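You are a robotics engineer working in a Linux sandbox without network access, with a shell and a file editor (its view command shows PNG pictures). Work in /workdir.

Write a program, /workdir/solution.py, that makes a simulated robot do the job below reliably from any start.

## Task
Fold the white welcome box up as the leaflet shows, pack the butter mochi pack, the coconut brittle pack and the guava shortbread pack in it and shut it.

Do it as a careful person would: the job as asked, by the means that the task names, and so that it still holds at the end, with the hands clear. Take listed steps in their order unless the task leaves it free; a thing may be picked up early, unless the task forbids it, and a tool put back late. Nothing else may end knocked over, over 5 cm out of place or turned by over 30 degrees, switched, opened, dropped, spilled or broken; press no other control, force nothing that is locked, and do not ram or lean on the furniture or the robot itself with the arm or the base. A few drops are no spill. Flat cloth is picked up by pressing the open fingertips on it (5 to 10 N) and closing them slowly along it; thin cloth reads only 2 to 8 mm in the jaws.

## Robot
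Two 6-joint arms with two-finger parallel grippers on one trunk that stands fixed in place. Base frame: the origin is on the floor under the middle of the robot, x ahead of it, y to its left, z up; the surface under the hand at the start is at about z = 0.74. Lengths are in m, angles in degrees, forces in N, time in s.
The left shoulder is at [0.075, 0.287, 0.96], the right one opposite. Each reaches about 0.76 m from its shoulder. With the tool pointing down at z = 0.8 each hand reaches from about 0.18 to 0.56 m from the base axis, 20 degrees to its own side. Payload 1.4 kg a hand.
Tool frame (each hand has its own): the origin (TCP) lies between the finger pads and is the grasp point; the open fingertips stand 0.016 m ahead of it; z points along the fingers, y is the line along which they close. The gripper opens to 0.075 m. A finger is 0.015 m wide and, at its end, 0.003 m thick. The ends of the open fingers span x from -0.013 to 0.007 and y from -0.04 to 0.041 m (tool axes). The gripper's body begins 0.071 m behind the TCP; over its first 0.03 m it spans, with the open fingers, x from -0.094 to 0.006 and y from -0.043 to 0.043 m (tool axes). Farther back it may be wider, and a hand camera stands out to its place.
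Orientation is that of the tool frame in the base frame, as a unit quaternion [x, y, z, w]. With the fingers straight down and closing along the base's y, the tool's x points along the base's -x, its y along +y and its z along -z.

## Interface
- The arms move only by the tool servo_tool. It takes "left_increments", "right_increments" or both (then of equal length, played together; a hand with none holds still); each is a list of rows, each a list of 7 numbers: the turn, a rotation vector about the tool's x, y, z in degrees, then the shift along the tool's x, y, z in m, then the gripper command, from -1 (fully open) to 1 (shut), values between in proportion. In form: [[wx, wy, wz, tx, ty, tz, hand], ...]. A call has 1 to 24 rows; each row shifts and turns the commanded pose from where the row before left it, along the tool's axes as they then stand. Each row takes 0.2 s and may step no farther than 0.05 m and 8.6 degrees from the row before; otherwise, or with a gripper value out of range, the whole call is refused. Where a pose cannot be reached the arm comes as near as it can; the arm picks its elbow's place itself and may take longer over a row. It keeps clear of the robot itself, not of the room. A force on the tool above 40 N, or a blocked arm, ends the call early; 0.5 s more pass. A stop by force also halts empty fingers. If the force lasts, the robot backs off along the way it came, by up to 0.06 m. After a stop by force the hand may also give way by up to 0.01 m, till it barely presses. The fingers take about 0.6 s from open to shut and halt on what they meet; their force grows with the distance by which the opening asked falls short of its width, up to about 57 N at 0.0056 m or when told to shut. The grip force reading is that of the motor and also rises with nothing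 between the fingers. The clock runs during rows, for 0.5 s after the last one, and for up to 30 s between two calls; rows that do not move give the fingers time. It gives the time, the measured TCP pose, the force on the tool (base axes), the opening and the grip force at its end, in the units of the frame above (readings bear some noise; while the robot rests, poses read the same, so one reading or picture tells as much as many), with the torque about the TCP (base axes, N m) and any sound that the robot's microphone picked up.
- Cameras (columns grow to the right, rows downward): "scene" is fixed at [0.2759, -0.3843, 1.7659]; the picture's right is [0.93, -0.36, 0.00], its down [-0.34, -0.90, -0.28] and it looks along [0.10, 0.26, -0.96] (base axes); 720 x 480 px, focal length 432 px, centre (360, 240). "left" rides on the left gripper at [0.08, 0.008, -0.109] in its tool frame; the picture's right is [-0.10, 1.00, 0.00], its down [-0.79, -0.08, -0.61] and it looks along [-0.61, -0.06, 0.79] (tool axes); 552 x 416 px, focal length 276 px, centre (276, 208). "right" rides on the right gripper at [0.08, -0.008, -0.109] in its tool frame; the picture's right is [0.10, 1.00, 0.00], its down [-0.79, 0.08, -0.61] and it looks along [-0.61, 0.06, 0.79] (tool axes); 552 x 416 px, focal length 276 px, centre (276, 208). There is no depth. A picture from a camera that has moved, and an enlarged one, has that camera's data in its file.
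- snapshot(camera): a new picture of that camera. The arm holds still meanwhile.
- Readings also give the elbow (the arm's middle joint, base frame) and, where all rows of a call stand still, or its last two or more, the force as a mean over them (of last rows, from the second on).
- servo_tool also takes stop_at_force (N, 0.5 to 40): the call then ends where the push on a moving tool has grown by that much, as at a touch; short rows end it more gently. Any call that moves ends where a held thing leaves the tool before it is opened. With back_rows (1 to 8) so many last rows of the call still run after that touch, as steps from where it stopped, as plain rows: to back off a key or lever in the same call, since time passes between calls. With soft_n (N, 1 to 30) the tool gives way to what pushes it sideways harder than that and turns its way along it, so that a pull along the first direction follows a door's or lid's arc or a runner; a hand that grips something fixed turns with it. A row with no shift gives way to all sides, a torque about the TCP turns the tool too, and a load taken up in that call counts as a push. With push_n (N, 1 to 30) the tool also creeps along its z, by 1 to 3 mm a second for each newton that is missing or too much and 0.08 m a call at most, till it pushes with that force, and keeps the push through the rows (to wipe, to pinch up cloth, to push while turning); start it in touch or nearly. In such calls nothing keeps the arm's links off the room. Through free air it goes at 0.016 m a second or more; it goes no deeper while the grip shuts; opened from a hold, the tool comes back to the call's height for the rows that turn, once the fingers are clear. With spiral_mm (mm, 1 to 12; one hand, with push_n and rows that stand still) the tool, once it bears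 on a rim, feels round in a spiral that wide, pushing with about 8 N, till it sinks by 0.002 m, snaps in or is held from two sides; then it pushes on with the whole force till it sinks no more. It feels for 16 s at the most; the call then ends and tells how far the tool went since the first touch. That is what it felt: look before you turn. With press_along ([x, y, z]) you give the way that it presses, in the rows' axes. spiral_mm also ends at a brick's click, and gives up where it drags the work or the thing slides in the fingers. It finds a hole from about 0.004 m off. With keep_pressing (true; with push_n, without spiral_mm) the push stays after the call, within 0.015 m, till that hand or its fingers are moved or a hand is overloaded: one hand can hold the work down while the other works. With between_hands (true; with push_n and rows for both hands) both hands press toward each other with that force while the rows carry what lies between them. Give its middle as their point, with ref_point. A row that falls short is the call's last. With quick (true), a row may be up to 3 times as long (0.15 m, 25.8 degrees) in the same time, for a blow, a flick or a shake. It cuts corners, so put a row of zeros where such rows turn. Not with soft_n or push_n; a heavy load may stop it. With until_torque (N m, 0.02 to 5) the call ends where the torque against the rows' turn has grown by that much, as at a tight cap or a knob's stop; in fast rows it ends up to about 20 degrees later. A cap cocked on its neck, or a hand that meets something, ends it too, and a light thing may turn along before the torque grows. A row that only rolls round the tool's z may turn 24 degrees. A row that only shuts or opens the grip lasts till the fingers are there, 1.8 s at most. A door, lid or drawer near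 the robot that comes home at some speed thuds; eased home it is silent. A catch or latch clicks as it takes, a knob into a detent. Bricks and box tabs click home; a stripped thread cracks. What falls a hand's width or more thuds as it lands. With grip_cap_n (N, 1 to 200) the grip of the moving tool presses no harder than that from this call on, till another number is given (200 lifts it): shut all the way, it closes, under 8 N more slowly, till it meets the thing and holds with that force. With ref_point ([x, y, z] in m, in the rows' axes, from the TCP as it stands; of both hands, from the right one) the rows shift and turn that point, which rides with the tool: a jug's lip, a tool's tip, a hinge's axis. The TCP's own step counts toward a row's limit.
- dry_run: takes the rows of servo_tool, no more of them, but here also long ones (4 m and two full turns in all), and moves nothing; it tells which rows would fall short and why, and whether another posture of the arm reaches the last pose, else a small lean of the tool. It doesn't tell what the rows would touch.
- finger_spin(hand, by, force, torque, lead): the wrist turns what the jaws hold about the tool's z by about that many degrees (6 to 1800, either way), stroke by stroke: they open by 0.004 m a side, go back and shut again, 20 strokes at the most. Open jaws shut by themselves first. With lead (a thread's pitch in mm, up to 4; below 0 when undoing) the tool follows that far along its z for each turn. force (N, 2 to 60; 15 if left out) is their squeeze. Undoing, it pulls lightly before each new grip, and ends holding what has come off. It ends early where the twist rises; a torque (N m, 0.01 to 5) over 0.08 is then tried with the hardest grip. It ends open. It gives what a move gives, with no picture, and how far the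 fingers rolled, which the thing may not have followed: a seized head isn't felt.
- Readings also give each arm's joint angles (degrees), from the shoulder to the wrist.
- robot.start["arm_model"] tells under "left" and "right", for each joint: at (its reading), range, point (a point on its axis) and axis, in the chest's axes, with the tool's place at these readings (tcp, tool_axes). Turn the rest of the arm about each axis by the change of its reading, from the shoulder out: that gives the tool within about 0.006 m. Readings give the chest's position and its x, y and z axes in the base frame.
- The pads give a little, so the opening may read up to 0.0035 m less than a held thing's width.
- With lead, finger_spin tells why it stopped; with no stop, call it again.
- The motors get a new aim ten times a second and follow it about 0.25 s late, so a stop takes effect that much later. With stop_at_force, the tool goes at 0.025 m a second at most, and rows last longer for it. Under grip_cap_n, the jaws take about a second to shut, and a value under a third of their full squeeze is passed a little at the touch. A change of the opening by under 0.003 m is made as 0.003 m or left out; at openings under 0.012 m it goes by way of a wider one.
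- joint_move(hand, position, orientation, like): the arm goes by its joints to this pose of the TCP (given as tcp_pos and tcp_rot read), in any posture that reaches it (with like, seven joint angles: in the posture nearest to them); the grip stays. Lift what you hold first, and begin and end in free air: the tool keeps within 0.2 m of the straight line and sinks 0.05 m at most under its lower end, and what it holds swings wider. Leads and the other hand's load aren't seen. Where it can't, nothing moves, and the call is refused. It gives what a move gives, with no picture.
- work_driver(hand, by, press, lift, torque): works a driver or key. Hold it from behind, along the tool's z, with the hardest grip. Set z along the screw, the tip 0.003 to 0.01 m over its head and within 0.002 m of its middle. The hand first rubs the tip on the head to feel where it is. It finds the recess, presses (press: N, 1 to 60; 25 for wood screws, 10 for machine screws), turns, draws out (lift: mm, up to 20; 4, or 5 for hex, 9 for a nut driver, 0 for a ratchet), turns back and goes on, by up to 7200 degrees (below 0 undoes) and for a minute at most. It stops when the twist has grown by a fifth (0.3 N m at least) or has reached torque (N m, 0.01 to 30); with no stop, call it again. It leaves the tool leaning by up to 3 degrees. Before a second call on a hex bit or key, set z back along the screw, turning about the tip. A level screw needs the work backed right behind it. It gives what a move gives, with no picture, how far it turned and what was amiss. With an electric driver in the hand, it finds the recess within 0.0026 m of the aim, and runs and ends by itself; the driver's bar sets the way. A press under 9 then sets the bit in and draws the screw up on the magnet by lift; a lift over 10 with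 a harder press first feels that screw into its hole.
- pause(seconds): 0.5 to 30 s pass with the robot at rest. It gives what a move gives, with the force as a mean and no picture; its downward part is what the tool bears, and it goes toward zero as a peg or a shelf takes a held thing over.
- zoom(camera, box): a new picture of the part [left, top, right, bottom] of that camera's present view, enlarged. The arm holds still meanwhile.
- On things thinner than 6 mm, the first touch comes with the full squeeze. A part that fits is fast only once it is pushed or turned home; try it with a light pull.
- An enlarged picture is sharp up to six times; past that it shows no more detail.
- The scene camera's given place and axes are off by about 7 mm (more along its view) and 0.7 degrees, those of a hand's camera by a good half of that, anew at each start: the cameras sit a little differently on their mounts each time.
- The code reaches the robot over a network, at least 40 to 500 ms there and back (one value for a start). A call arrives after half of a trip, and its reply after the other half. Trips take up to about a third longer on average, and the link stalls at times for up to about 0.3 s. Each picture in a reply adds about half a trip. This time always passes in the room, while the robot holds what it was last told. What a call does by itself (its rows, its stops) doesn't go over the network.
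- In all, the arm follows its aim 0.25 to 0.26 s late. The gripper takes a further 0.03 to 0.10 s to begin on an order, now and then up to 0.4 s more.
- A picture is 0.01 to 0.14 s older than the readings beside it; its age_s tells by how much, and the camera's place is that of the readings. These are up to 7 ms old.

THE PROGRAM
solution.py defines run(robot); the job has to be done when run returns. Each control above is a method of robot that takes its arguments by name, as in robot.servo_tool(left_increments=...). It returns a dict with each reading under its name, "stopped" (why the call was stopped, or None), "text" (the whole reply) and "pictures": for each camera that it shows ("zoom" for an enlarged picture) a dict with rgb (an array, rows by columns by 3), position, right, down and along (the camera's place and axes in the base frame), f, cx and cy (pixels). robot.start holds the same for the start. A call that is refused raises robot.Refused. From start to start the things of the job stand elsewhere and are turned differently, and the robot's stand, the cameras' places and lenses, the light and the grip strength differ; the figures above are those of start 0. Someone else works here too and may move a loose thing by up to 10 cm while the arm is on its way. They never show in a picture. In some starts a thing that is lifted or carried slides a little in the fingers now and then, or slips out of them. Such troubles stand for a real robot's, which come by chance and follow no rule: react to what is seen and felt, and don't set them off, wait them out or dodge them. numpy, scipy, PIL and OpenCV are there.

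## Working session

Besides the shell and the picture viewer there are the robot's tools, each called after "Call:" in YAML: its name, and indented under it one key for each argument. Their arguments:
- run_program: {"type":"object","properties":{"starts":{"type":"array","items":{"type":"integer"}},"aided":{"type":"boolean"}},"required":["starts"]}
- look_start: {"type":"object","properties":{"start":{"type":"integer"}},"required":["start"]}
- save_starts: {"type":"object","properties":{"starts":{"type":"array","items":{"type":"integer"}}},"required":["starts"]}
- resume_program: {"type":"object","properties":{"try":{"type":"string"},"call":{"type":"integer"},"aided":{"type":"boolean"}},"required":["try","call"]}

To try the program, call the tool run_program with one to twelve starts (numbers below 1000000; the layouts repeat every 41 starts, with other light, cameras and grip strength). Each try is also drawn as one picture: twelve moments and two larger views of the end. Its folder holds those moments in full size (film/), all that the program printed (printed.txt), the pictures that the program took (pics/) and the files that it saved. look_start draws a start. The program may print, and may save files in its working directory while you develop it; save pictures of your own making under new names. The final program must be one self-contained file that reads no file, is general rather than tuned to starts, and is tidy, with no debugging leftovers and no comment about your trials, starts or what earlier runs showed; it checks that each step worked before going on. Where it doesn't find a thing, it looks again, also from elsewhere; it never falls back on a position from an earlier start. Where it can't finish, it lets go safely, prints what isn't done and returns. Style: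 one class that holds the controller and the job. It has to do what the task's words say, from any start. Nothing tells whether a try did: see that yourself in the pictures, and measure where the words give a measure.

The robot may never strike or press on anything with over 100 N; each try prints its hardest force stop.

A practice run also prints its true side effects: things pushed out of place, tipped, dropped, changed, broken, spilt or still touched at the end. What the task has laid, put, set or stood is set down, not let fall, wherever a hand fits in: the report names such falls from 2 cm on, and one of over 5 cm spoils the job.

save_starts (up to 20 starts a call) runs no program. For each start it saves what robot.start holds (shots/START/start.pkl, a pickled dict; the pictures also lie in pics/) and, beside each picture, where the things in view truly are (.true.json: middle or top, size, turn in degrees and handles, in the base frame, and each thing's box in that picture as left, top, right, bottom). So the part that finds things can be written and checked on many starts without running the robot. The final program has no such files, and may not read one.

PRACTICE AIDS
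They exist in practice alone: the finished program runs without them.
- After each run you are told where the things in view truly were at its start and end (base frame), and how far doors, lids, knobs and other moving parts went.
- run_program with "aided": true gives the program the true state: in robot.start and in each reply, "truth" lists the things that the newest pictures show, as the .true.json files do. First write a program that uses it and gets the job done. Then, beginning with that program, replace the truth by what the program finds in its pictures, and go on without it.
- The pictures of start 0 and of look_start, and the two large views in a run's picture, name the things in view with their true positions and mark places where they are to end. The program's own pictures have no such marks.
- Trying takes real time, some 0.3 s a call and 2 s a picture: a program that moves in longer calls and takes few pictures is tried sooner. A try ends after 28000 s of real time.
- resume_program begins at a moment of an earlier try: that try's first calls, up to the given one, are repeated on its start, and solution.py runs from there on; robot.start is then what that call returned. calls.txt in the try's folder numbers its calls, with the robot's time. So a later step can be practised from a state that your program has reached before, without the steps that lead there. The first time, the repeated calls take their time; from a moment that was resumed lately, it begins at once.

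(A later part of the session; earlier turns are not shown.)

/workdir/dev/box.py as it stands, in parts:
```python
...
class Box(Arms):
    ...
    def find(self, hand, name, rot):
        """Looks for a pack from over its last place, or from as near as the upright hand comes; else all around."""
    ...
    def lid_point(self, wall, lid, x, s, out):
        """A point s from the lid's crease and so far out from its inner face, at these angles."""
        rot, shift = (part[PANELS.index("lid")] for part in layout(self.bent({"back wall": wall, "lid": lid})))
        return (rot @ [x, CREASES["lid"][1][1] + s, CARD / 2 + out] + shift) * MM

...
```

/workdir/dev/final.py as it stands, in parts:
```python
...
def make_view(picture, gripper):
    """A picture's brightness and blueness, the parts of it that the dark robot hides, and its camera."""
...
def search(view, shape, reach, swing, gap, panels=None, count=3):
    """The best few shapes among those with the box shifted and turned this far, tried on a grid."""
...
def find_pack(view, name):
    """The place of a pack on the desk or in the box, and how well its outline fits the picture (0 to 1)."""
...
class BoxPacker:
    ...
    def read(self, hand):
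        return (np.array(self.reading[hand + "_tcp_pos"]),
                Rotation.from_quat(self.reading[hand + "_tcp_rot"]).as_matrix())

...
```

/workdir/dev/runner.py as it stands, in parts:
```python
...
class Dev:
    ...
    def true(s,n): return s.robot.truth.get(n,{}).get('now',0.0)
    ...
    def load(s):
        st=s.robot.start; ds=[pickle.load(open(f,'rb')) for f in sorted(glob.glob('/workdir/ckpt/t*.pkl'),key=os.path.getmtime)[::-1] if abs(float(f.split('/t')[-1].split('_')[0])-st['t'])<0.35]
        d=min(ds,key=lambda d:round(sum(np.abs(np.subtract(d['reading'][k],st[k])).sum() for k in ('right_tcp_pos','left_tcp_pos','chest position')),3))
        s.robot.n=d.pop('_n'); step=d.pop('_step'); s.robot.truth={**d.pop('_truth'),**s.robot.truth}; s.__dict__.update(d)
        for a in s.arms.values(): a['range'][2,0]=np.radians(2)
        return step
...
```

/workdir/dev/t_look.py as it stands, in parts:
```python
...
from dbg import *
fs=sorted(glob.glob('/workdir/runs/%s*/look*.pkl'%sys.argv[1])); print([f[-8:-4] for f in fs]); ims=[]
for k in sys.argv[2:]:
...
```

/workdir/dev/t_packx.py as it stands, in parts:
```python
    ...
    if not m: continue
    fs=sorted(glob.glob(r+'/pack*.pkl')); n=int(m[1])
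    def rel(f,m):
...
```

```bash
cd /workdir; sed -n '/== fold_wings/,$p' runs/119_start142/log.txt | cut -c1-1800; echo; sed -n '/== fold_wings/,$p' runs/119_start112/log.txt | cut -c1-1800
```

```text
== fold_wings [1378] t2208 [0.447, -0.023] 177.0  fw=89 iw=87 lbe=90 lfe=90 llw=98 ls=90 lf=34 rbe=92 rfe=90 rlw=98 rs=90 wt=92
 Ll63(-0,12,3) lf=34+35;   grip (20, 5); <0,-3,0> Lr85(-1,17,3) lf=34+35;3,-3,34,86,98 d7 F-2; 3,2,34,86,98 d11 F-2<1,2,-1>; 3,6,34,86,98 d2 F-1<3,3,1>; 3,3,34,86,98 d2 F-1; 3,2,34,86,98 d3 F-2; 3,2,34,85,98 d5 F-0; 3,24,34,85,98 d10 F4; 3,28,34,84,98 d7 F2<1,-2,-1>;  Lr80(-1,16,2) l=9-8 rlw=84+17 lf=34+34; Pc(463,-9,177)e(10,16,0) Pb(458,39,177)e(5,17,1) Pg(467,-61,179)e(15,14,2) Lr78(1,14,2) rlw=84+17 lf=34+34; Lr81(-1,16,2) rlw=84+17 lf=34+34; M bw=31+5 l=9-5;31,9,34,84,98 d4 F-1; 31,9,34,84,98 d1 F-1; 31,11,34,84,98 d2 F-2; 31,13,34,84,98 d2 F-2; 31,16,34,84,98 d0 F-0; 31,18,34,84,98 d2 F-2; 31,20,34,84,98 d1 F2; 31,22,34,84,98 d1 F-0; 31,28,34,84,98 d0 F1; 91,37,35,84,98 d1 F2<0,-2,1>; 90,48,35,86,98 d2 F3; 90,58,35,87,98 d3 F3; 90,64,35,87,98 d1 F2;  Ll66(-6,17,2) rlw=87+14 lf=35+34;90,65,35,87,98 d2 F1; 90,65,35,87,98 d2 F-2; 90,68,35,88,98 d1 F0;  [1436] t2306 [0.452, -0.025] 177.0  bw=90 fw=89 iw=87 lbe=90 lfe=90 llw=98 ls=90 l=68 lf=35 rbe=92 rfe=90 rlw=88 rs=90 wt=92
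90,68,35,88,98 d4 F2; 90,68,35,88,98 d2 F3; 90,68,35,88,98 d2 F2; 90,68,35,88,98 d1 F1;  [1441] t2313 [0.452, -0.025] 177.0  bw=90 fw=89 iw=87 lbe=90 lfe=90 llw=98 ls=90 l=68 lf=35 rbe=92 rfe=90 rlw=88 rs=90 wt=92
86,78,28,88,98 d6 F3<-1,-4,0>; 86,79,30,88,98 d9 F3<-1,-5,0>; 86,80,26,88,98 d14 F5<0,-4,0>; 86,82,24,88,98 d18 F5<0,-4,-1>; 86,84,16,88,98 d16 F4<0,-2,0>; 87,86,5,88,98 d13 F2; 87,89,-7,88,98 d7 F2; 90,89,2,88,98 d7 F5<1,4,0>;  [1454] t2336 [0.451, -0.04] 176.0  bw=90 fw=89 iw=87 lbe=90 lfe=90 llw=98 ls=90 l=88 lf=2 rbe=90 rfe=90 rlw=88 rs=90 wt=92
<1,17,0> Lr83(-1,16,2) l=53+39 rlw=88+14 lf=19+69; Pc(459,-8,177)e(6,17,1) Pb(456,38,177)e(3,16,1) Pg(463,-58,178)e(11,16,2) Lr79(-1,15,2) rlw=88+14 lf=19+69; Lr68(-1,15,2) rlw=88+14 lf=19+69; M bw=51+1 l=53-3; [1469] t2373 [0.452, -0.023] 176.0  bw=51 fw=89 iw=87 lbe=90 lfe=90 llw=97 ls=90 l=53 lf=19 rbe=89 rfe=90 rlw=88 rs=90 wt=92
 Ll70(-1,21,3) rlw=88+14 lf=19+51;51,53,19,88,97 d1 F-2; 51,53,19,88,97 d1 F0; 51,54,19,88,97 d2 F2; 51,57,19,88,97 d2 F-1; 51,60,19,88,97 d0 F-0; 51,62,19,88,97 d2 F5<0,4,0>; 51,62,19,88,97 d7 F13<0,4,0>; 51,61,19,87,99 d12 F27<0,4,0>; <0,25,0> Lr68(-3,-21,2) l=55+37 rlw=85+16 lf=19+69; Pb(454,75,177)e(0,18,2) Lr52(-1,10,2) bw=35+51 rlw=85+16 lf=21+67; Lr77(2,19,2) bw=36+54 rlw=85+16 lf=21+67; Lr63(0,19,2) bw=36+54 rlw=85+16 lf=22+66; M l=41+50; [1505] t2452 [0.452, 0.014] 176.0  bw=36 fw=89 iw=87 lbe=91 lfe=90 llw=98 ls=91 l=41 lf=22 rbe=92 rfe=90 rlw=85 rs=89 wt=92

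== shut [1507] t2460 [0.452, 0.014] 176.0  bw=36 fw=89 iw=87 lbe=91 lfe=90 llw=98 ls=91 l=38 lf=22 rbe=92 rfe=90 rlw=85 rs=89 wt=92

== fold_wings [1405] t1982 [0.436, -0.095] 176.0  fw=89 iw=86 lbe=90 lfe=90 llw=96 ls=90 lf=69 rbe=90 rfe=90 rlw=96 rs=90 wt=93
 Ll71(1,12,3);   grip (25, 0);  Lr87(1,13,3);2,-2,69,90,96 d5 F-3<0,-2,-1>; 2,3,69,90,96 d9 F-3; 2,7,69,90,96 d3 F-2<1,3,0>; 2,5,69,89,96 d3 F-2; 2,4,69,89,96 d2 F0; 2,3,69,89,96 d3 F-1; 2,18,69,89,96 d7 F2; 2,15,69,90,96 d5 F1;  Lr83(1,14,3); Pc(451,-79,178)e(16,13,2) Pg(455,-127,0)e(19,15,3) Pb(448,-33,179)e(7,16,3) Lr83(2,13,3); Lr88(3,15,3); M bw=32-8 l=4+12;32,4,69,90,96 d4 F-2; 32,4,69,90,96 d3 F-4; 32,5,69,90,96 d1 F-1; 32,7,69,90,96 d3 F-2; 32,9,69,90,96 d1 F0; 32,10,69,90,96 d1 F1; 32,11,69,90,96 d2 F-1; 32,12,69,90,96 d3 F1; 32,27,69,90,96 d1 F2; 90,38,69,90,96 d1 F2; 90,48,69,90,96 d2 F2; 90,57,69,90,96 d2 F2; 90,64,69,90,96 d2 F3;  Ll61(1,15,3);90,64,69,90,96 d3 F-1; 90,64,69,90,96 d2 F-1; 90,69,69,90,96 d1 F0;  [1463] t2070 [0.438, -0.094] 176.0  bw=90 fw=89 iw=86 lbe=90 lfe=90 llw=96 ls=90 l=69 lf=69 rbe=90 rfe=90 rlw=90 rs=90 wt=93
90,69,69,90,96 d5 F1; 90,69,69,90,96 d2 F3; 90,69,69,90,96 d2 F-2; 90,69,69,90,96 d1 F0;  [1468] t2077 [0.438, -0.094] 176.0  bw=90 fw=89 iw=86 lbe=90 lfe=90 llw=96 ls=90 l=69 lf=69 rbe=90 rfe=90 rlw=90 rs=90 wt=93
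90,69,69,90,96 d2 F-1; 87,75,76,90,96 d2 F1; 86,77,92,90,96 d1 F0<0,-2,0>; 86,78,107,90,96 d1 F1; 86,80,104,90,96 d2 F1; 86,84,96,90,96 d3 F2; 87,88,90,90,96 d6 F0; 89,90,90,90,96 d1 F0;  [1480] t2096 [0.438, -0.095] 176.0  bw=89 fw=89 iw=86 lbe=90 lfe=90 llw=96 ls=90 l=90 lf=90 rbe=90 rfe=90 rlw=90 rs=90 wt=93
 Lr89(2,14,2); Lr88(3,15,3); Lr86(3,14,3); M l=92+1; [1495] t2130 [0.438, -0.095] 176.0  bw=87 fw=89 iw=86 lbe=89 lfe=90 llw=95 ls=90 l=92 lf=87 rbe=90 rfe=90 rlw=90 rs=90 wt=93

== shut [1497] t2136 [0.438, -0.095] 176.0  bw=87 fw=89 iw=86 lbe=89 lfe=90 llw=95 ls=90 l=92 lf=87 rbe=90 rfe=90 rlw=90 rs=90 wt=93
```

```bash
cd /workdir; for s in 101 142 145; do echo == $s; sed -n '/== fold_flap/,/== fold_wings/p' runs/119_start$s/log.txt | grep -o "lf=[0-9+-]*\|[a-z]* lid wing ([-0-9, ]*) ease [0-9]*\|M [a-z]*=[0-9+-]*" | tr '\n' ' ' | cut -c1-1200; echo; done; sed -n 110,391p dev/eyes.py
```

```text
== 101
lf=72 left lid wing (0, 1) ease 26 M llw=7+3 left lid wing (0, 1) ease 44 M llw=20+0 left lid wing (0, 1) ease 44 M llw=37-1 M rs=90+0 left lid wing (0, 1) ease 44 M llw=52+0 left lid wing (0, 1) ease 44 M llw=84+0 left lid wing (0, 1) ease 44 M llw=98+2 M rs=90+0 right lid wing (0, -1) ease 26 M rlw=22-2 right lid wing (0, 1) ease 35 M rlw=55-1 right lid wing (12, 1) ease 35 lf=64+8 lf=64+8 M rlw=95-1 lf=64 

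== 142
lf=69 left lid wing (0, 1) ease 26 M llw=7+3 left lid wing (0, 1) ease 44 M llw=20-2 left lid wing (0, 1) ease 44 M llw=39+5 left lid wing (0, 1) ease 44 M llw=52-2 left lid wing (0, 1) ease 44 M llw=98+2 M rs=90+0 right lid wing (0, -1) ease 26 M rlw=21-3 right lid wing (24, 1) ease 38 lf=34+36 lf=34+35 M rlw=39-3 lf=34+35 right lid wing (12, 1) ease 35 lf=34+35 lf=34+35 M rlw=51-1 lf=34+35 right lid wing (0, 1) ease 32 lf=34+35 lf=34+35 M rlw=90+0 lf=34+35 right lid wing (12, 1) ease 32 lf=34+35 lf=34+35 M rlw=98+2 lf=34 

== 145
lf=71 left lid wing (0, -1) ease 26 M llw=21-3 left lid wing (0, -1) ease 44 M llw=33-1 left lid wing (0, 1) ease 44 M llw=52+0 left lid wing (0, 1) ease 44 M llw=46+0 M rs=90-0 left lid wing (0, -1) ease 44 M llw=44-2 left lid wing (0, 1) ease 44 M llw=57-1 left lid wing (0, 1) ease 44 M llw=46+0 M rs=91+1 left lid wing (0, -1) ease 44 M llw=44-2 left lid wing (0, 1) ease 44 M llw=57-1 left lid wing (0, 1) ease 44 M llw=45-1 M rs=91+1 left lid wing (0, -1) ease 44 M llw=45-1 left lid wing (0, 1) ease 44 M llw=59-1 left lid wing (0, 1) ease 44 M llw=75-1 M rs=90-0 left lid wing (0, -1) ease 44 M llw=77+3 left lid wing (0, 1) ease 44 M llw=78-0 left lid wing (0, 1) ease 44 M llw=80+4 M rs=90-0 left lid wing (0, -1) ease 44 M llw=98+0 M rs=91+1 right lid wing (0, 1) ease 26 M rlw=5+1 right lid wing (0, 1) ease 26 M rlw=24-2 right lid wing (0, 1) ease 38 M rlw=50+0 right lid wing (0, 1) ease 38 M rlw=62-0 right lid wing (-12, -1) ease 32 M rlw=92+2 lf=57 

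    """The creases between the base and this panel."""
    return [] if name == "base" else chain(CREASES[name][0]) + [name]


def carried(creases):
    """Which of the panels turn with these creases."""
    return np.array([any(crease in chain(name) for crease in creases) for name in PANELS])


def layout(shape):
    """Rotation and shift (mm, base frame) of each panel for a shape: x, y, yaw and the angles of the creases."""
    poses = {"base": (turn(UP, shape[2]), np.r_[shape[:2], TABLE / MM])}
    for (name, (parent, point, outward, _)), angle in zip(CREASES.items(), shape[3:]):
        rot, shift = poses[parent]
        fold, hinge = turn((outward[1], -outward[0], 0), angle), np.array([*point, CARD / 2])
        poses[name] = rot @ fold, shift + rot @ (hinge - fold @ hinge)
    return np.array([pose[0] for pose in poses.values()]), np.array([pose[1] for pose in poses.values()])


def rim_points(gap=5.0):
    """Points along the rims of the panels: their panel, place, way out of the card and crease (-1: a cut edge)."""
    rows = []
    for name, corners in [(name, outline(name)) for name in PANELS] + [("base", outline(h + " slot")) for h in HANDS]:
        hinges = [(k, *crease[1:3]) for k, (child, crease) in enumerate(CREASES.items()) if name in (child, crease[0])]
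        for a, b in zip(corners, np.roll(corners, -1, 0)):
            count, out = int(np.linalg.norm(b - a) / gap), unit([b[1] - a[1], a[0] - b[0]])
            for i in range(count):
                point = a + (b - a) * (i + 0.5) / count
                on = [k for k, pin, way in hinges if abs((point - pin) @ way) < 0.5 and abs(out @ way) > 0.99]
                rows.append((PANELS.index(name), *point + 0.35 * out, *out, max(on + [-1])))
    rows = np.array(rows, float)
    return rows[:, 0].astype(int), rows[:, 1:3], rows[:, 3:5], rows[:, 5].astype(int)


def hull_lines(name):
    hull = cv2.convexHull(outline(name).astype(np.float32))[:, 0].astype(float)
    out = np.array([unit((b[1] - a[1], a[0] - b[0])) for a, b in zip(hull, np.roll(hull, -1, 0))])
    return out, np.sum(out * hull, 1)


RIM_PANEL, RIM_PLACE, RIM_OUT, RIM_CREASE = rim_points()
HULLS = [hull_lines(name) for name in PANELS]
CARRIED = np.array([carried([crease]) for crease in CREASES]).T


# -------------------------------------------------------------------- pictures (lengths in mm)

def make_view(picture, gripper):
    """A picture's brightness and blueness, the parts of it that the dark robot hides, and its camera."""
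    rgb = cv2.GaussianBlur(np.array(picture["rgb"], np.float32), (0, 0), 0.8) + 6
    light, blue = np.log(rgb.mean(2)), np.log(2 * rgb[..., 2] / (rgb[..., 0] + rgb[..., 1]))
    dark = (light < np.percentile(light, 85) - 0.9).astype(np.uint8)
    blind = cv2.dilate(cv2.morphologyEx(dark, cv2.MORPH_OPEN, np.ones((7, 7))), np.ones((3, 3)))
    if gripper:
        blind[300:] = 1
    axes = np.array([picture[key] for key in ("right", "down", "along")]).T
    return dict(rgb=rgb, light=light, blue=blue, blind=blind, f=float(picture["f"]),
                middle=np.array([picture["cx"], picture["cy"]]) - 0.5,
                eye=np.array(picture["position"]) / MM, rot=Rotation.from_matrix(axes).as_matrix())


def displaced(view, error):
    """The view with its camera shifted and turned about its pivot."""
    rot = spin(error[3:])
    return {**view, "eye": view["pivot"] + error[:3] + rot @ (view["eye"] - view["pivot"]),
            "rot": rot @ view["rot"], "pivot": view["pivot"] + error[:3]}


def pixels(view, points):
    local = (points - view["eye"]) @ view["rot"]
    return view["middle"] + view["f"] * local[..., :2] / np.maximum(local[..., 2:], 1)


def sample(image, at, outside=None):
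    at = at.astype(np.float32)
    if outside is None:
        return cv2.remap(image, at[..., 0], at[..., 1], cv2.INTER_LINEAR, borderMode=cv2.BORDER_REPLICATE)
    return cv2.remap(image, at[..., 0], at[..., 1], cv2.INTER_NEAREST, borderValue=outside)


def crossings(rots, shifts, eye, points):
    """For each panel and point: how far beyond the point the line of sight meets the panel (nan: nowhere)."""
    beyond = np.full((len(rots), len(points)), np.nan)
    length = np.linalg.norm(points - eye, axis=1)
    for k, (rot, shift, (out, limit)) in enumerate(zip(rots, shifts, HULLS)):
        start, ray = (eye - shift) @ rot, (points - eye) @ rot
        share = (CARD * (start[2] > CARD / 2) - start[2]) / (ray[:, 2] + 1e-9)
        inside = np.all((start[:2] + share[:, None] * ray[:, :2]) @ out.T < limit, 1) & (share > 0)
        beyond[k, inside] = ((share - 1) * length)[inside]
    return beyond


def rims(view, shape, panels=None, anywhere=False):
    """The rim points of these panels that no other panel hides, with their places and normals in the picture."""
    rots, shifts = layout(shape)
    inner = np.einsum("ki,ki->k", view["eye"] - shifts, rots[:, :, 2]) > CARD / 2
    wanted = (RIM_CREASE < 0) | (shape[3:][RIM_CREASE] > 35) & ~inner[RIM_PANEL]
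    index = np.flatnonzero(wanted & (True if panels is None else panels[RIM_PANEL]))
    own = RIM_PANEL[index]
    points = np.einsum("nij,nj->ni", rots[own], np.c_[RIM_PLACE[index], CARD * inner[own]]) + shifts[own]
    out = np.einsum("nij,nj->ni", rots[own][:, :, :2], RIM_OUT[index])
    at = pixels(view, points)
    tangent = pixels(view, points + np.cross(rots[own][:, :, 2], out)) - at
    scale = np.linalg.norm(tangent, axis=1) + 1e-9
    normal = tangent[:, ::-1] * [1, -1] / scale[:, None]
    facing = np.sum(normal * (pixels(view, points + out) - at), 1)
    rim = dict(panel=own, points=points, at=at, normal=normal * np.sign(facing)[:, None], weight=np.minimum(scale, 1))
    keep = ((points - view["eye"]) @ view["rot"][:, 2] > 30) & (np.abs(facing) > 0.05 * scale)
    if not anywhere:
        keep &= np.all((at > 4) & (at < np.array(view["blind"].shape[::-1]) - 5), 1)
        keep[keep] = view["blind"][tuple((at - 4 * rim["normal"])[keep].round().astype(int).T[::-1])] == 0
    rim = {key: value[keep] for key, value in rim.items()}
    others = np.arange(len(PANELS))[:, None] != rim["panel"]
    beside = rim["points"] + 2 * rim["normal"] @ view["rot"][:, :2].T
    rim["backed"] = np.any(others & (crossings(rots, shifts, view["eye"], beside) > -4), 0)
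    keep = ~np.any(others & (crossings(rots, shifts, view["eye"], rim["points"]) < -1), 0)
    return {key: value[keep] for key, value in rim.items()}


def rim_likeness(light, blue, backed):
    """How plainly these steps in brightness and blueness show the white card's rim; 1 is just plain."""
    return np.maximum(blue, 0) / 0.03 + np.where(backed, np.abs(light), np.maximum(light, -0.3 * light)) / 0.1


def squash(likeness):
    return likeness ** 2 / (1 + likeness ** 2)


def matches(view, rim, reach):
    """For each rim point: how many pixels outward the picture shows a rim, and how well that fits (0 to 1)."""
    offsets, normal = np.arange(-reach, reach + 0.1, 0.5), rim["normal"][:, None]
    if not len(normal):
        return np.zeros(0), np.zeros(0)
    grid = rim["at"][:, None] + normal * offsets[:, None]
    steps = [sum(sign * sample(view[channel], grid + side * normal[..., ::-1] * [1, -1] - 1.2 * sign * normal)
                 for side in (-2, 0, 2) for sign in (1, -1)) / 3 for channel in ("light", "blue")]
    likeness = rim_likeness(*steps, rim["backed"][:, None])
    peak = (likeness >= np.roll(likeness, 1, 1)) & (likeness > np.roll(likeness, -1, 1)) & (abs(offsets) < reach)
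    peak &= sample(view["blind"], grid - 4 * normal, 1) == 0
    merit = squash(likeness) * peak * np.exp(-0.5 * (offsets / (0.6 * reach)) ** 2)
    return offsets[merit.argmax(1)], merit.max(1)


def agreement(view, shape, panels=None):
    """How many rim points of these panels the picture bears out, and how many are in view."""
    rim = rims(view, shape, panels)
    return matches(view, rim, 4)[1] @ rim["weight"], rim["weight"].sum()


def breadth(view, shape, name):
    """How broad a panel shows in the picture, in pixels. Seen edge-on, one line passes for all its rims."""
    rot, shift = (part[PANELS.index(name)] for part in layout(shape))
    return min(cv2.minAreaRect(pixels(view, np.insert(outline(name), 2, 0, 1) @ rot.T + shift).astype(np.float32))[1])


def slopes(view, shape, rim):
    """Pixels across each rim point per unit of the shape, and per unit of the camera's error."""
    rots, shifts = layout(shape)
    points = rim["points"]
    local = (points - view["eye"]) @ view["rot"]
    pull = np.c_[rim["normal"], -np.sum(rim["normal"] * local[:, :2], 1) / local[:, 2]]
    pull = view["f"] * pull / local[:, 2:] @ view["rot"].T
    axes = np.einsum("kij,kj->ki", rots[1:], [(c[2][1], -c[2][0], 0) for c in CREASES.values()])
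    pins = np.einsum("kij,kj->ki", rots[1:], [(*c[1], CARD / 2) for c in CREASES.values()]) + shifts[1:]
    folds = np.einsum("nki,ni->nk", np.cross(axes, points[:, None] - pins), pull) * CARRIED[rim["panel"]]
    yaw = np.sum(np.cross(UP, points - shifts[0]) * pull, 1)
    return np.c_[pull[:, :2], np.radians(np.c_[yaw, folds]), -pull, np.radians(np.cross(pull, points - view["pivot"]))]


def refine(view, shape, spread, reaches=(8, 6, 4, 3, 3), panels=None):
    """Moves the box and the camera, each within its spread, till the rims lie on those in the picture.

    Gives the shape, the view with its camera put right, and the information matrix of both."""
    prior, stiffness = np.r_[shape, np.zeros(6)], np.r_[spread, view["spread"]] ** -2.0
    x = prior.copy()
    for reach in reaches:
        seen = displaced(view, x[-6:])
        rim = rims(seen, x[:-6], panels)
        rows, (gaps, merit) = slopes(seen, x[:-6], rim), matches(seen, rim, reach)
        step, width = np.zeros(len(x)), reach / 2
        for _ in range(6):
            trust = 0.3 * merit ** 2 * rim["weight"] / (1 + ((gaps - rows @ step) / width) ** 2) ** 2
            information = np.diag(stiffness) + rows.T @ (rows * trust[:, None])
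            step = np.linalg.solve(information, stiffness * (prior - x) + rows.T @ (trust * gaps))
            width = max(1.2, 0.7 * width)
        x += step
    return x[:-6], displaced(view, x[-6:]), information


def rim_maps(view, slack):
    """For 16 directions: how much each pixel, give or take the slack, looks like a rim that faces that way."""
    light, blue = (np.stack(np.gradient(view[channel])[::-1], -1) * -2.4 for channel in ("light", "blue"))
    maps, blind = [], cv2.dilate(view["blind"], np.ones((7, 7)))
    for angle in np.arange(16) * 22.5:
        normal, tangent = np.float32([cos(angle), sin(angle)]), np.float32([-sin(angle), cos(angle)])
        likeness = (rim_likeness(light @ normal, blue @ normal, False)
                    - 1.5 * rim_likeness(light @ tangent, np.abs(blue @ tangent), True))
        score = squash(np.maximum(cv2.blur(likeness, (3, 3)), 0)) * (blind == 0)
        score = cv2.blur(cv2.dilate(score, np.ones((2 * slack + 1,) * 2)), (slack | 1,) * 2)
        score -= np.where(blind, score, cv2.blur(score, (41, 41)))
        maps.append(np.pad(score[1:-1, 1:-1], 1))
    return np.array(maps)


def search(view, shape, reach, swing, gap, panels=None, count=3):
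    """The best few shapes among those with the box shifted and turned this far, tried on a grid."""
    xs, ys = (np.arange(-r, r + 0.1, gap) for r in np.broadcast_to(reach, 2))
    grid = np.stack(np.meshgrid(xs, ys, [0.0], indexing="ij"), -1).reshape(-1, 3)
    yaws = shape[2] + np.linspace(-swing, swing, 2 * int(np.ceil(swing / (0.4 * gap))) + 1)
    scores = np.zeros((len(yaws), len(grid)))
    maps = rim_maps(view, int(np.ceil(0.5 * gap * view["f"] / np.linalg.norm(view["eye"] - [*shape[:2], TABLE / MM]))))
    for score, yaw in zip(scores, yaws):
        rim = {key: value[::3] for key, value in rims(view, np.r_[shape[:2], yaw, shape[3:]], panels, True).items()}
        way = np.round(np.degrees(np.arctan2(*rim["normal"].T[::-1])) / 22.5).astype(int) % 16
        at = np.clip(pixels(view, rim["points"] + grid[:, None]), 0, np.array(maps.shape[:0:-1]) - 1).round().astype(int)
        score += maps[way, at[..., 1], at[..., 0]] @ rim["weight"]
    shapes = []
    for _ in range(count):
        i, k = np.unravel_index(scores.argmax(), scores.shape)
        shapes.append(np.r_[shape[:2] + grid[k, :2], yaws[i], shape[3:]])
        scores[max(i - 2, 0):i + 3, np.linalg.norm(grid - grid[k], axis=1) < 2.5 * gap] = -np.inf
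    return shapes


def fingertip(light, near):
    """The pixel of the tip of the dark finger that points up the picture near this place."""
    x, y = np.round(near).astype(int)
    patch = cv2.resize(np.exp(light[y - 24:y + 26, x - 24:x + 25]), None, fx=4, fy=4, interpolation=cv2.INTER_CUBIC)
    level = (np.percentile(patch[-16:], 10) + np.median(patch[:80])) / 2
    label = cv2.connectedComponents((patch < level).astype(np.uint8))[1]
    rows, columns = np.nonzero(label == np.bincount(label[-1], label[-1] > 0).argmax())
    return np.array([x - 24 + (columns[rows < rows.min() + 14].mean() - 1.5) / 4, y - 24 + (rows.min() - 2) / 4])


def pack_corners(name, place):
    """The corners (mm) of a pack that lies at this place: x, y and the direction of its length."""
    width, length, height = PACKS[name][0]
    corners = [(x * length / 2, y * width / 2, z) for z in (0, height) for x, y in ((1, 1), (-1, 1), (-1, -1), (1, -1))]
    return corners @ turn(UP, place[2]).T + [*place[:2], TABLE / MM + CARD / 3]


def outside(corners, points):
    """How far the points lie outside the convex hull of these corners, in the plane."""
    hull = corners[cv2.convexHull(corners.astype(np.float32), returnPoints=False)[:, 0]]
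    out = (np.roll(hull, -1, 0) - hull)[:, ::-1] * [1, -1]
    out /= np.linalg.norm(out, axis=1)[:, None] + 1e-9
    return np.max(points @ out.T - np.sum(out * hull, 1), 1)


def find_pack(view, name):
    """The place of a pack on the desk or in the box, and how well its outline fits the picture (0 to 1)."""
    (_, _, height), tint, least = PACKS[name]
    chroma = np.log(view["rgb"][..., ::2] / view["rgb"][..., 1:2])
    chroma -= np.median(chroma[view["light"] > np.percentile(view["light"], 70)], 0)
    along, across = np.moveaxis(chroma @ np.array([tint, (-tint[1], tint[0])]).T / np.dot(tint, tint), -1, 0)
    mask = ((along > least) & (np.abs(across) < 0.1 + 0.3 * along)).astype(np.uint8)
    mask = cv2.morphologyEx(cv2.medianBlur(mask, 3), cv2.MORPH_CLOSE, np.ones((5, 5)))
    best = None, 0.0
    for contour in cv2.findContours(mask, cv2.RETR_EXTERNAL, cv2.CHAIN_APPROX_NONE)[0]:
        if len(contour) < 40:
            continue
        seen = cv2.fillConvexPoly(np.zeros_like(mask), cv2.convexHull(contour), 1)
        edge = cv2.findContours(seen, cv2.RETR_EXTERNAL, cv2.CHAIN_APPROX_NONE)[0][0][:, 0].astype(float)
        rays = np.c_[(edge - view["middle"]) / view["f"], np.ones(len(edge))] @ view["rot"].T
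        ground = view["eye"] + rays * (TABLE / MM + 0.7 * height - view["eye"][2]) / np.minimum(rays[:, 2:], -0.05)
        middle, sides, yaw = cv2.minAreaRect(ground[:, :2].astype(np.float32))
        aslant = np.linalg.norm(middle - view["eye"][:2]) > 1.5 * (view["eye"][2] - TABLE / MM)
        if aslant or not (180 < middle[0] < 730 and -420 < middle[1] < 400 and 25 < min(sides) and 50 < max(sides) < 190):
            continue

        def gaps(place):
            """The coloured patch lies within the pack's outline, and fills it but for what is hidden or printed."""
            beyond = outside(pixels(view, pack_corners(name, place)), edge) + 0.4
            return np.r_[np.where(beyond > 0, 2, 0.7) * beyond, (place[:2] - middle) / 30]

        place = least_squares(gaps, [*middle, yaw + 90 * (sides[1] > sides[0])], loss="cauchy", f_scale=2).x
        hull = cv2.convexHull(pixels(view, pack_corners(name, place)).astype(np.float32))
        fitted = cv2.fillConvexPoly(np.zeros_like(mask), hull.round().astype(np.int32), 1)
        share = np.sum(seen & fitted) / (max(cv2.contourArea(hull), fitted.sum()) + np.sum(seen > fitted))
        if share > best[1]:
            best = place, share
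    return best
```

```bash
cd /workdir/dev; cat > t_open.py <<'E'
import sys,glob,pickle,re
from box import *
for d in sorted(glob.glob('/workdir/runs/11[79]_start*')):
    t=open(d+'/log.txt').read(); m=re.search(r'== fold_wings \[(\d+)\]',t)
    if not m: continue
    for f in sorted(glob.glob(d+'/pack*.pkl')):
        n=int(f[-8:-4])
        if n<int(m[1]): continue
        p=pickle.load(open(f,'rb')); v=p['views'][0]
        pic=dict(rgb=v['raw'],f=v['f'],cx=0,cy=0,position=[0,0,0],right=[1,0,0],down=[0,1,0],along=[0,0,1])
        w=make_view(pic,True); w.update({k:v[k] for k in('eye','rot','middle')})
        lk=[g for g in sorted(glob.glob(d+'/look*.pkl')) if int(g[-8:-4])<=n][-1]; true=pickle.load(open(lk,'rb'))['true']
        print(d[-12:],n,'bw,l',true[2+PANELS.index('back wall')].round(),true[2+PANELS.index('lid')].round(),[('%.2f'%s,None if pl is None else (pl[:2]-true[:2]).round().tolist()) for pl,s in (find_pack(w,k) for k in PACKS)])
E
python t_open.py
```

```text
/117_start13 1419 bw,l 33.0 -1.0 [('0.00', None), ('0.00', None), ('0.00', None)]
/117_start13 1472 bw,l 87.0 93.0 [('0.00', None), ('0.00', None), ('0.00', None)]
/117_start20 1653 bw,l 31.0 4.0 [('0.00', None), ('0.00', None), ('0.00', None)]
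/117_start20 1707 bw,l 89.0 93.0 [('0.00', None), ('0.00', None), ('0.00', None)]
/117_start22 1482 bw,l 33.0 7.0 [('0.00', None), ('0.00', None), ('0.75', [180.0, 218.0])]
/117_start22 1536 bw,l 87.0 93.0 [('0.00', None), ('0.56', [154.0, 227.0]), ('0.54', [205.0, 185.0])]
/117_start25 1367 bw,l 32.0 -1.0 [('0.18', [9.0, 112.0]), ('0.00', None), ('0.12', [-51.0, 260.0])]
/117_start25 1420 bw,l 88.0 94.0 [('0.18', [13.0, 120.0]), ('0.00', None), ('0.00', None)]
s/117_start3 1550 bw,l 32.0 -1.0 [('0.00', None), ('0.00', None), ('0.00', None)]
s/117_start3 1605 bw,l 87.0 91.0 [('0.00', None), ('0.00', None), ('0.00', None)]
s/117_start3 1632 bw,l 88.0 95.0 [('0.00', None), ('0.00', None), ('0.00', None)]
/117_start35 1441 bw,l 33.0 6.0 [('0.00', None), ('0.00', None), ('0.00', None)]
/117_start35 1494 bw,l 87.0 93.0 [('0.00', None), ('0.00', None), ('0.00', None)]
/117_start36 1382 bw,l 33.0 0.0 [('0.00', None), ('0.00', None), ('0.00', None)]
/117_start36 1435 bw,l 87.0 92.0 [('0.00', None), ('0.00', None), ('0.00', None)]
/117_start39 1496 bw,l 32.0 1.0 [('0.00', None), ('0.34', [256.0, 303.0]), ('0.76', [215.0, 284.0])]
/117_start39 1551 bw,l 87.0 93.0 [('0.00', None), ('0.00', None), ('0.53', [201.0, 222.0])]
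/117_start40 1328 bw,l 32.0 3.0 [('0.00', None), ('0.00', None), ('0.00', None)]
/117_start40 1381 bw,l 87.0 93.0 [('0.00', None), ('0.00', None), ('0.00', None)]
/117_start58 1405 bw,l 32.0 2.0 [('0.00', None), ('0.00', None), ('0.00', None)]
/117_start58 1459 bw,l 87.0 92.0 [('0.00', None), ('0.00', None), ('0.00', None)]
/117_start73 1385 bw,l 33.0 -1.0 [('0.00', None), ('0.00', None), ('0.00', None)]
/117_start73 1440 bw,l 87.0 90.0 [('0.00', None), ('0.23', [-23.0, 143.0]), ('0.00', None)]
/117_start73 1467 bw,l 88.0 95.0 [('0.00', None), ('0.24', [-25.0, 144.0]), ('0.00', None)]
s/117_start9 1393 bw,l 32.0 -1.0 [('0.52', [250.0, 320.0]), ('0.30', [-84.0, 386.0]), ('0.00', None)]
s/117_start9 1448 bw,l 88.0 94.0 [('0.00', None), ('0.29', [-72.0, 388.0]), ('0.00', None)]
119_start101 1298 bw,l 32.0 5.0 [('0.18', [31.0, 130.0]), ('0.00', None), ('0.00', None)]
119_start101 1351 bw,l 87.0 92.0 [('0.00', None), ('0.00', None), ('0.00', None)]
119_start102 1814 bw,l 30.0 -1.0 [('0.00', None), ('0.48', [166.0, -345.0]), ('0.76', [224.0, 323.0])]
119_start102 1868 bw,l 88.0 94.0 [('0.00', None), ('0.45', [146.0, -331.0]), ('0.47', [216.0, 272.0])]
119_start112 1436 bw,l 32.0 4.0 [('0.00', None), ('0.00', None), ('0.00', None)]
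119_start112 1489 bw,l 87.0 92.0 [('0.00', None), ('0.00', None), ('0.00', None)]
119_start113 1464 bw,l 31.0 -1.0 [('0.00', None), ('0.00', None), ('0.00', None)]
119_start113 1518 bw,l 88.0 93.0 [('0.00', None), ('0.00', None), ('0.00', None)]
119_start114 1397 bw,l 33.0 -1.0 [('0.00', None), ('0.00', None), ('0.00', None)]
119_start114 1451 bw,l 87.0 85.0 [('0.00', None), ('0.51', [280.0, 266.0]), ('0.00', None)]
119_start114 1478 bw,l 88.0 94.0 [('0.00', None), ('0.00', None), ('0.00', None)]
119_start142 1409 bw,l 31.0 9.0 [('0.00', None), ('0.00', None), ('0.00', None)]
119_start142 1463 bw,l 51.0 53.0 [('0.00', None), ('0.00', None), ('0.00', None)]
119_start142 1496 bw,l 53.0 55.0 [('0.00', None), ('0.00', None), ('0.00', None)]
119_start143 1340 bw,l 32.0 5.0 [('0.00', None), ('0.00', None), ('0.00', None)]
119_start143 1394 bw,l 87.0 92.0 [('0.00', None), ('0.00', None), ('0.00', None)]
119_start145 1889 bw,l 32.0 -1.0 [('0.00', None), ('0.00', None), ('0.74', [170.0, 198.0])]
119_start145 1943 bw,l 87.0 93.0 [('0.00', None), ('0.00', None), ('0.00', None)]
119_start183 1276 bw,l 32.0 12.0 [('0.00', None), ('0.00', None), ('0.00', None)]
119_start183 1329 bw,l 88.0 94.0 [('0.00', None), ('0.00', None), ('0.00', None)]
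119_start186 1455 bw,l 33.0 -1.0 [('0.21', [71.0, 67.0]), ('0.56', [-97.0, 286.0]), ('0.00', None)]
119_start186 1509 bw,l 87.0 92.0 [('0.27', [102.0, 82.0]), ('0.40', [-71.0, 315.0]), ('0.00', None)]
119_start227 1501 bw,l 32.0 -1.0 [('0.00', None), ('0.73', [191.0, 173.0]), ('0.86', [156.0, 209.0])]
119_start227 1528 bw,l 43.0 20.0 [('0.00', None), ('0.73', [201.0, 172.0]), ('0.85', [165.0, 207.0])]
119_start227 1565 bw,l 44.0 21.0 [('0.00', None), ('0.00', None), ('0.77', [180.0, 160.0])]
119_start227 1602 bw,l 45.0 21.0 [('0.00', None), ('0.00', None), ('0.00', None)]
119_start227 1677 bw,l 12.0 14.0 [('0.00', None), ('0.00', None), ('0.00', None)]
119_start227 1714 bw,l 44.0 21.0 [('0.00', None), ('0.00', None), ('0.00', None)]
119_start227 1751 bw,l 44.0 21.0 [('0.00', None), ('0.00', None), ('0.00', None)]
119_start227 1788 bw,l 44.0 21.0 [('0.00', None), ('0.00', None), ('0.00', None)]
119_start227 1850 bw,l 12.0 14.0 [('0.00', None), ('0.00', None), ('0.00', None)]
119_start227 1888 bw,l 43.0 21.0 [('0.00', None), ('0.00', None), ('0.00', None)]
119_start227 1929 bw,l 44.0 21.0 [('0.00', None), ('0.00', None), ('0.00', None)]
```

```bash
cd /workdir/dev; cat > t_open.py <<'E'
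import sys,glob,pickle,re
from box import *
for d in sorted(glob.glob('/workdir/runs/11[79]_start*')):
    t=open(d+'/log.txt').read(); m=re.search(r'== fold_wings \[(\d+)\]',t)
    if not m: continue
    out=[]
    for f in sorted(glob.glob(d+'/look*.pkl')):
        n=int(f[-8:-4])
        if n<int(m[1]): continue
        p=pickle.load(open(f,'rb')); v=p['views'][0]
        if tuple(p['loose'])!=('back wall',) or v['hand']!='right': continue
        pic=dict(rgb=v['raw'],f=v['f'],cx=0,cy=0,position=[0,0,0],right=[1,0,0],down=[0,1,0],along=[0,0,1])
        w=make_view(pic,True); w.update({k:v[k] for k in('eye','rot','middle')})
        true=p['true']
        out.append('%d:%d,%d '%(n,true[2+PANELS.index('back wall')],true[2+PANELS.index('lid')])+'/'.join('-' if pl is None else '%.0f%s'%(100*s,'' if np.linalg.norm(pl[:2]-true[:2])<90 else 'x') for pl,s in (find_pack(w,k) for k in PACKS)))
    print(d.split('start')[1],' | '.join(out))
E
python t_open.py
```

```text
13 1419:32,0 94/96/96 | 1472:87,93 -/66/50
20 1653:31,3 97/94/94 | 1707:89,93 -/67/48
22 1482:33,6 97/94/96 | 1536:87,93 -/66/50
25 1367:31,0 95/96/95 | 1420:87,93 -/67/47
3 1550:31,0 94/93/96 | 1605:87,91 -/36/47 | 1632:87,94 -/37/46
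35 1441:33,6 92/94/89 | 1494:87,92 -/68/50
36 1382:32,0 94/92/88 | 1435:87,92 -/64/46
39 1496:31,0 96/95/91 | 1551:87,92 -/66/47
40 1328:31,3 96/92/92 | 1381:87,93 -/67/47
58 1405:32,2 98/92/91 | 1459:87,92 -/37/47
73 1385:33,0 97/93/94 | 1440:87,90 -/36/48 | 1467:87,94 -/63/49
9 1393:31,0 94/95/95 | 1448:87,93 -/65/49
101 1298:31,5 91/92/93 | 1351:87,91 -/68/47
102 1814:30,0 97/92/95 | 1868:87,93 -/66/47
112 1436:32,3 97/91/90 | 1489:87,92 -/66/49
113 1464:31,0 95/95/96 | 1518:87,93 -/64/50
114 1397:33,0 96/95/89 | 1451:86,85 -/64/49 | 1478:87,93 -/65/48
142 1409:31,9 91/90/90 | 1463:51,53 95/90/92 | 1496:53,54 80/75/40
143 1340:31,4 95/98/94 | 1394:87,91 -/65/47
145 1889:31,0 94/95/93 | 1943:87,93 -/65/49
183 1276:32,11 89/90/89 | 1329:87,93 -/67/46
186 1455:32,0 95/97/97 | 1509:87,92 -/64/47
227 1501:31,0 97/98/96 | 1528:43,19 96/96/97 | 1565:44,20 93/96/94 | 1602:44,20 96/96/90 | 1677:12,13 95/97/94 | 1714:44,20 95/97/94 | 1751:44,20 95/98/93 | 1788:44,20 95/97/95 | 1850:12,13 97/95/91 | 1888:43,20 96/97/91 | 1926:44,20 96/95/90 | 1929:44,20 80/72/65
```

```bash
cd /workdir; python - <<'E'
import re,glob
for d in sorted(glob.glob('/workdir/runs/11[79]_start*')):
    t=open(d+'/log.txt').read()
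    for m in re.finditer(r'(right side|left side|lid flap|left lid wing|right lid wing) \((-?\d+), (-?\d+)\) ease (\d+)(.*?) M \w+=(-?\d+)',t,flags=re.S):
        b=m[5]
        if '>>' in b and 'passed its' not in b and 'blocked' not in b:
            b=re.sub(r'/x\d+e\d+|<[-\d,]+>| L[rl]\d+\([-\d,]+\)[^;]*;','',b); i=b.find('>>')
            print(d.split('start')[1],m[1],b[i-45:i].replace('\n',''),'##',re.sub(r'stopped in row \d+ \(right hand\):','',b[i:]).replace('\n',' ')[:150],'->',m[6])
E
```

```text
13 lid flap 8 19:62/w51/F27 24:67/w46/F24 29:73/w42/F21   ## >>1008  the held thing left the tool 34:38/w36/F3 39:38/w32/F22 44:38/w32/F21 99:38/w32/F20  -> 38
20 right side 8 22:48/w56/F29 27:53/w54/F29 31:54/w47/F24   ## >>108  the held thing left the tool 36:27/w41/F3 41:27/w42/F30 99:27/w42/F30  -> 27
20 right side 9 22:62/w51/F29 27:67/w45/F27 31:71/w43/F28   ## >>151  the held thing left the tool 36:37/w38/F3 41:37/w36/F27 99:37/w36/F28  -> 37
20 left side 6 24:52/w52/F22 29:56/w49/F21 34:59/w47/F18   ## >>480  the held thing left the tool 39:54/w42/F4 44:56/w40/F23 99:56/w40/F22  -> 29
20 lid flap 4 24:63/w47/F24 29:70/w44/F24 34:74/w41/F23   ## >>1160  the held thing left the tool 39:40/w35/F2 44:40/w31/F22 99:40/w31/F22  -> 40
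22 left lid wing 0 19:63/w57/F31 24:68/w47/F23 29:72/w43/F20   ## >>1083  the held thing left the tool 34:38/w35/F3 39:38/w30/F23 44:38/w25/F20 99:38/w25/F21  -> 38
25 left lid wing 5 19:61/w48/F23 24:68/w45/F20 29:72/w42/F18   ## >>1035  the held thing left the tool 34:35/w37/F3 39:35/w32/F21 44:35/w28/F19 99:35/w28/F19  -> 35
3 right side 39:93/w49/F21 44:108/w38/F21 44:125/w26/F21   ## >>366  the held thing left the tool 44:119/w15/F6  >>367  the held thing left the tool 44:123/w12/F6 99:128/w12/F4  -> 73
35 left side 6 24:50/w52/F24 29:51/w49/F20 34:56/w47/F18   ## >>297  the held thing left the tool 39:27/w42/F2 44:27/w40/F22 99:27/w40/F22  -> 27
35 right lid wing 9:103/w33/F19 29:118/w22/F19 29:138/w15/F21   ## >>1347  the held thing left the tool 29:110/w10/F3 99:113/w10/F3  -> 74
36 right side 8 27:52/w51/F24 31:56/w48/F22 36:60/w46/F21   ## >>132  the held thing left the tool 41:31/w44/F3 99:31/w43/F3  -> 31
40 left side 4:104/w43/F23 44:121/w28/F22 44:133/w18/F20   ## >>401  the held thing left the tool 44:130/w11/F5 99:134/w14/F4  -> 76
40 lid flap 5 24:66/w45/F27 29:72/w41/F23 34:74/w36/F21   ## >>916  the held thing left the tool 39:38/w30/F2 44:38/w31/F26 99:38/w31/F24  -> 38
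73 left side 5 24:50/w52/F21 29:52/w49/F18 34:55/w46/F19   ## >>327  the held thing left the tool 39:27/w41/F4 44:27/w40/F23 99:27/w40/F24  -> 27
9 lid flap 6 29:74/w44/F26 34:81/w41/F23 39:87/w37/F21   ## >>1003  the held thing left the tool 44:62/w34/F2 99:57/w34/F3  -> 47
102 left side 4:105/w40/F18 44:119/w28/F18 44:134/w16/F23   ## >>564  the held thing left the tool 44:128/w13/F5 99:133/w12/F5  -> 76
102 lid flap 7 24:55/w49/F25 29:61/w46/F20 34:65/w43/F19   ## >>1302  the held thing left the tool 39:33/w38/F3 44:33/w35/F21 99:33/w35/F21  -> 33
102 left lid wing 9 29:54/w48/F16 34:58/w45/F17 39:59/w40/F16   ## >>1475  the held thing left the tool 44:29/w35/F3 99:29/w35/F1  -> 29
104 left side 1 24:52/w58/F32 29:53/w50/F26 34:56/w47/F22   ## >>318  the held thing left the tool 39:28/w42/F3 44:28/w41/F23 99:28/w41/F22  -> 28
113 left side 4:109/w42/F33 44:123/w30/F23 44:137/w19/F20   ## >>514  the held thing left the tool 44:128/w13/F7 99:134/w13/F6  -> 76
114 left side 5 24:49/w51/F22 29:53/w49/F19 34:56/w46/F19   ## >>266  the held thing left the tool 39:27/w43/F3 44:27/w38/F22 99:27/w38/F22  -> 27
114 left side 6 19:55/w50/F23 24:59/w47/F20 29:63/w44/F19   ## >>322  the held thing left the tool 34:32/w39/F2 39:32/w37/F21 44:32/w33/F20 99:32/w33/F20  -> 32
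114 right lid wing 9 23:62/w51/F27 28:68/w47/F27 33:70/w41/F22   ## >>1256  the held thing left the tool 38:34/w34/F2 99:34/w33/F3  -> 34
142 left side 7 19:48/w61/F26 24:52/w52/F20 29:56/w49/F18   ## >>336  the held thing left the tool 34:29/w44/F2 39:29/w42/F22 44:29/w42/F21 99:29/w42/F21  -> 29
143 left side 5 24:56/w57/F24 29:56/w48/F22 34:60/w46/F20   ## >>312  the held thing left the tool 39:62/w42/F4 44:63/w42/F21 99:63/w42/F21  -> 34
143 left lid wing 4 24:62/w48/F22 29:67/w44/F21 34:70/w40/F16   ## >>1033  the held thing left the tool 39:35/w34/F4 44:35/w29/F21 99:35/w29/F21  -> 35
145 left side 4:108/w42/F34 44:123/w30/F30 44:138/w17/F22   ## >>386  the held thing left the tool 44:131/w11/F5 99:134/w11/F6  -> 76
145 left lid wing 9 19:56/w52/F26 24:62/w47/F23 29:67/w43/F21   ## >>1042  the held thing left the tool 34:33/w39/F3 39:33/w34/F22 44:33/w29/F22 99:33/w29/F21  -> 33
183 left side 7 24:50/w63/F25 29:52/w54/F22 34:53/w50/F23   ## >>292  the held thing left the tool 39:26/w45/F3 44:26/w43/F23 99:26/w43/F23  -> 26
183 left lid wing 7 24:54/w48/F12 29:59/w45/F15 34:62/w42/F16   ## >>1022  the held thing left the tool 39:31/w35/F3 44:31/w30/F18 99:31/w30/F18  -> 31
227 right lid wing 32:91/w44/F20 32:107/w32/F19 32:124/w22/F24   ## >>1442  the held thing left the tool 32:119/w15/F4 29:118/w10/F24 99:118/w10/F25  -> 75
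```

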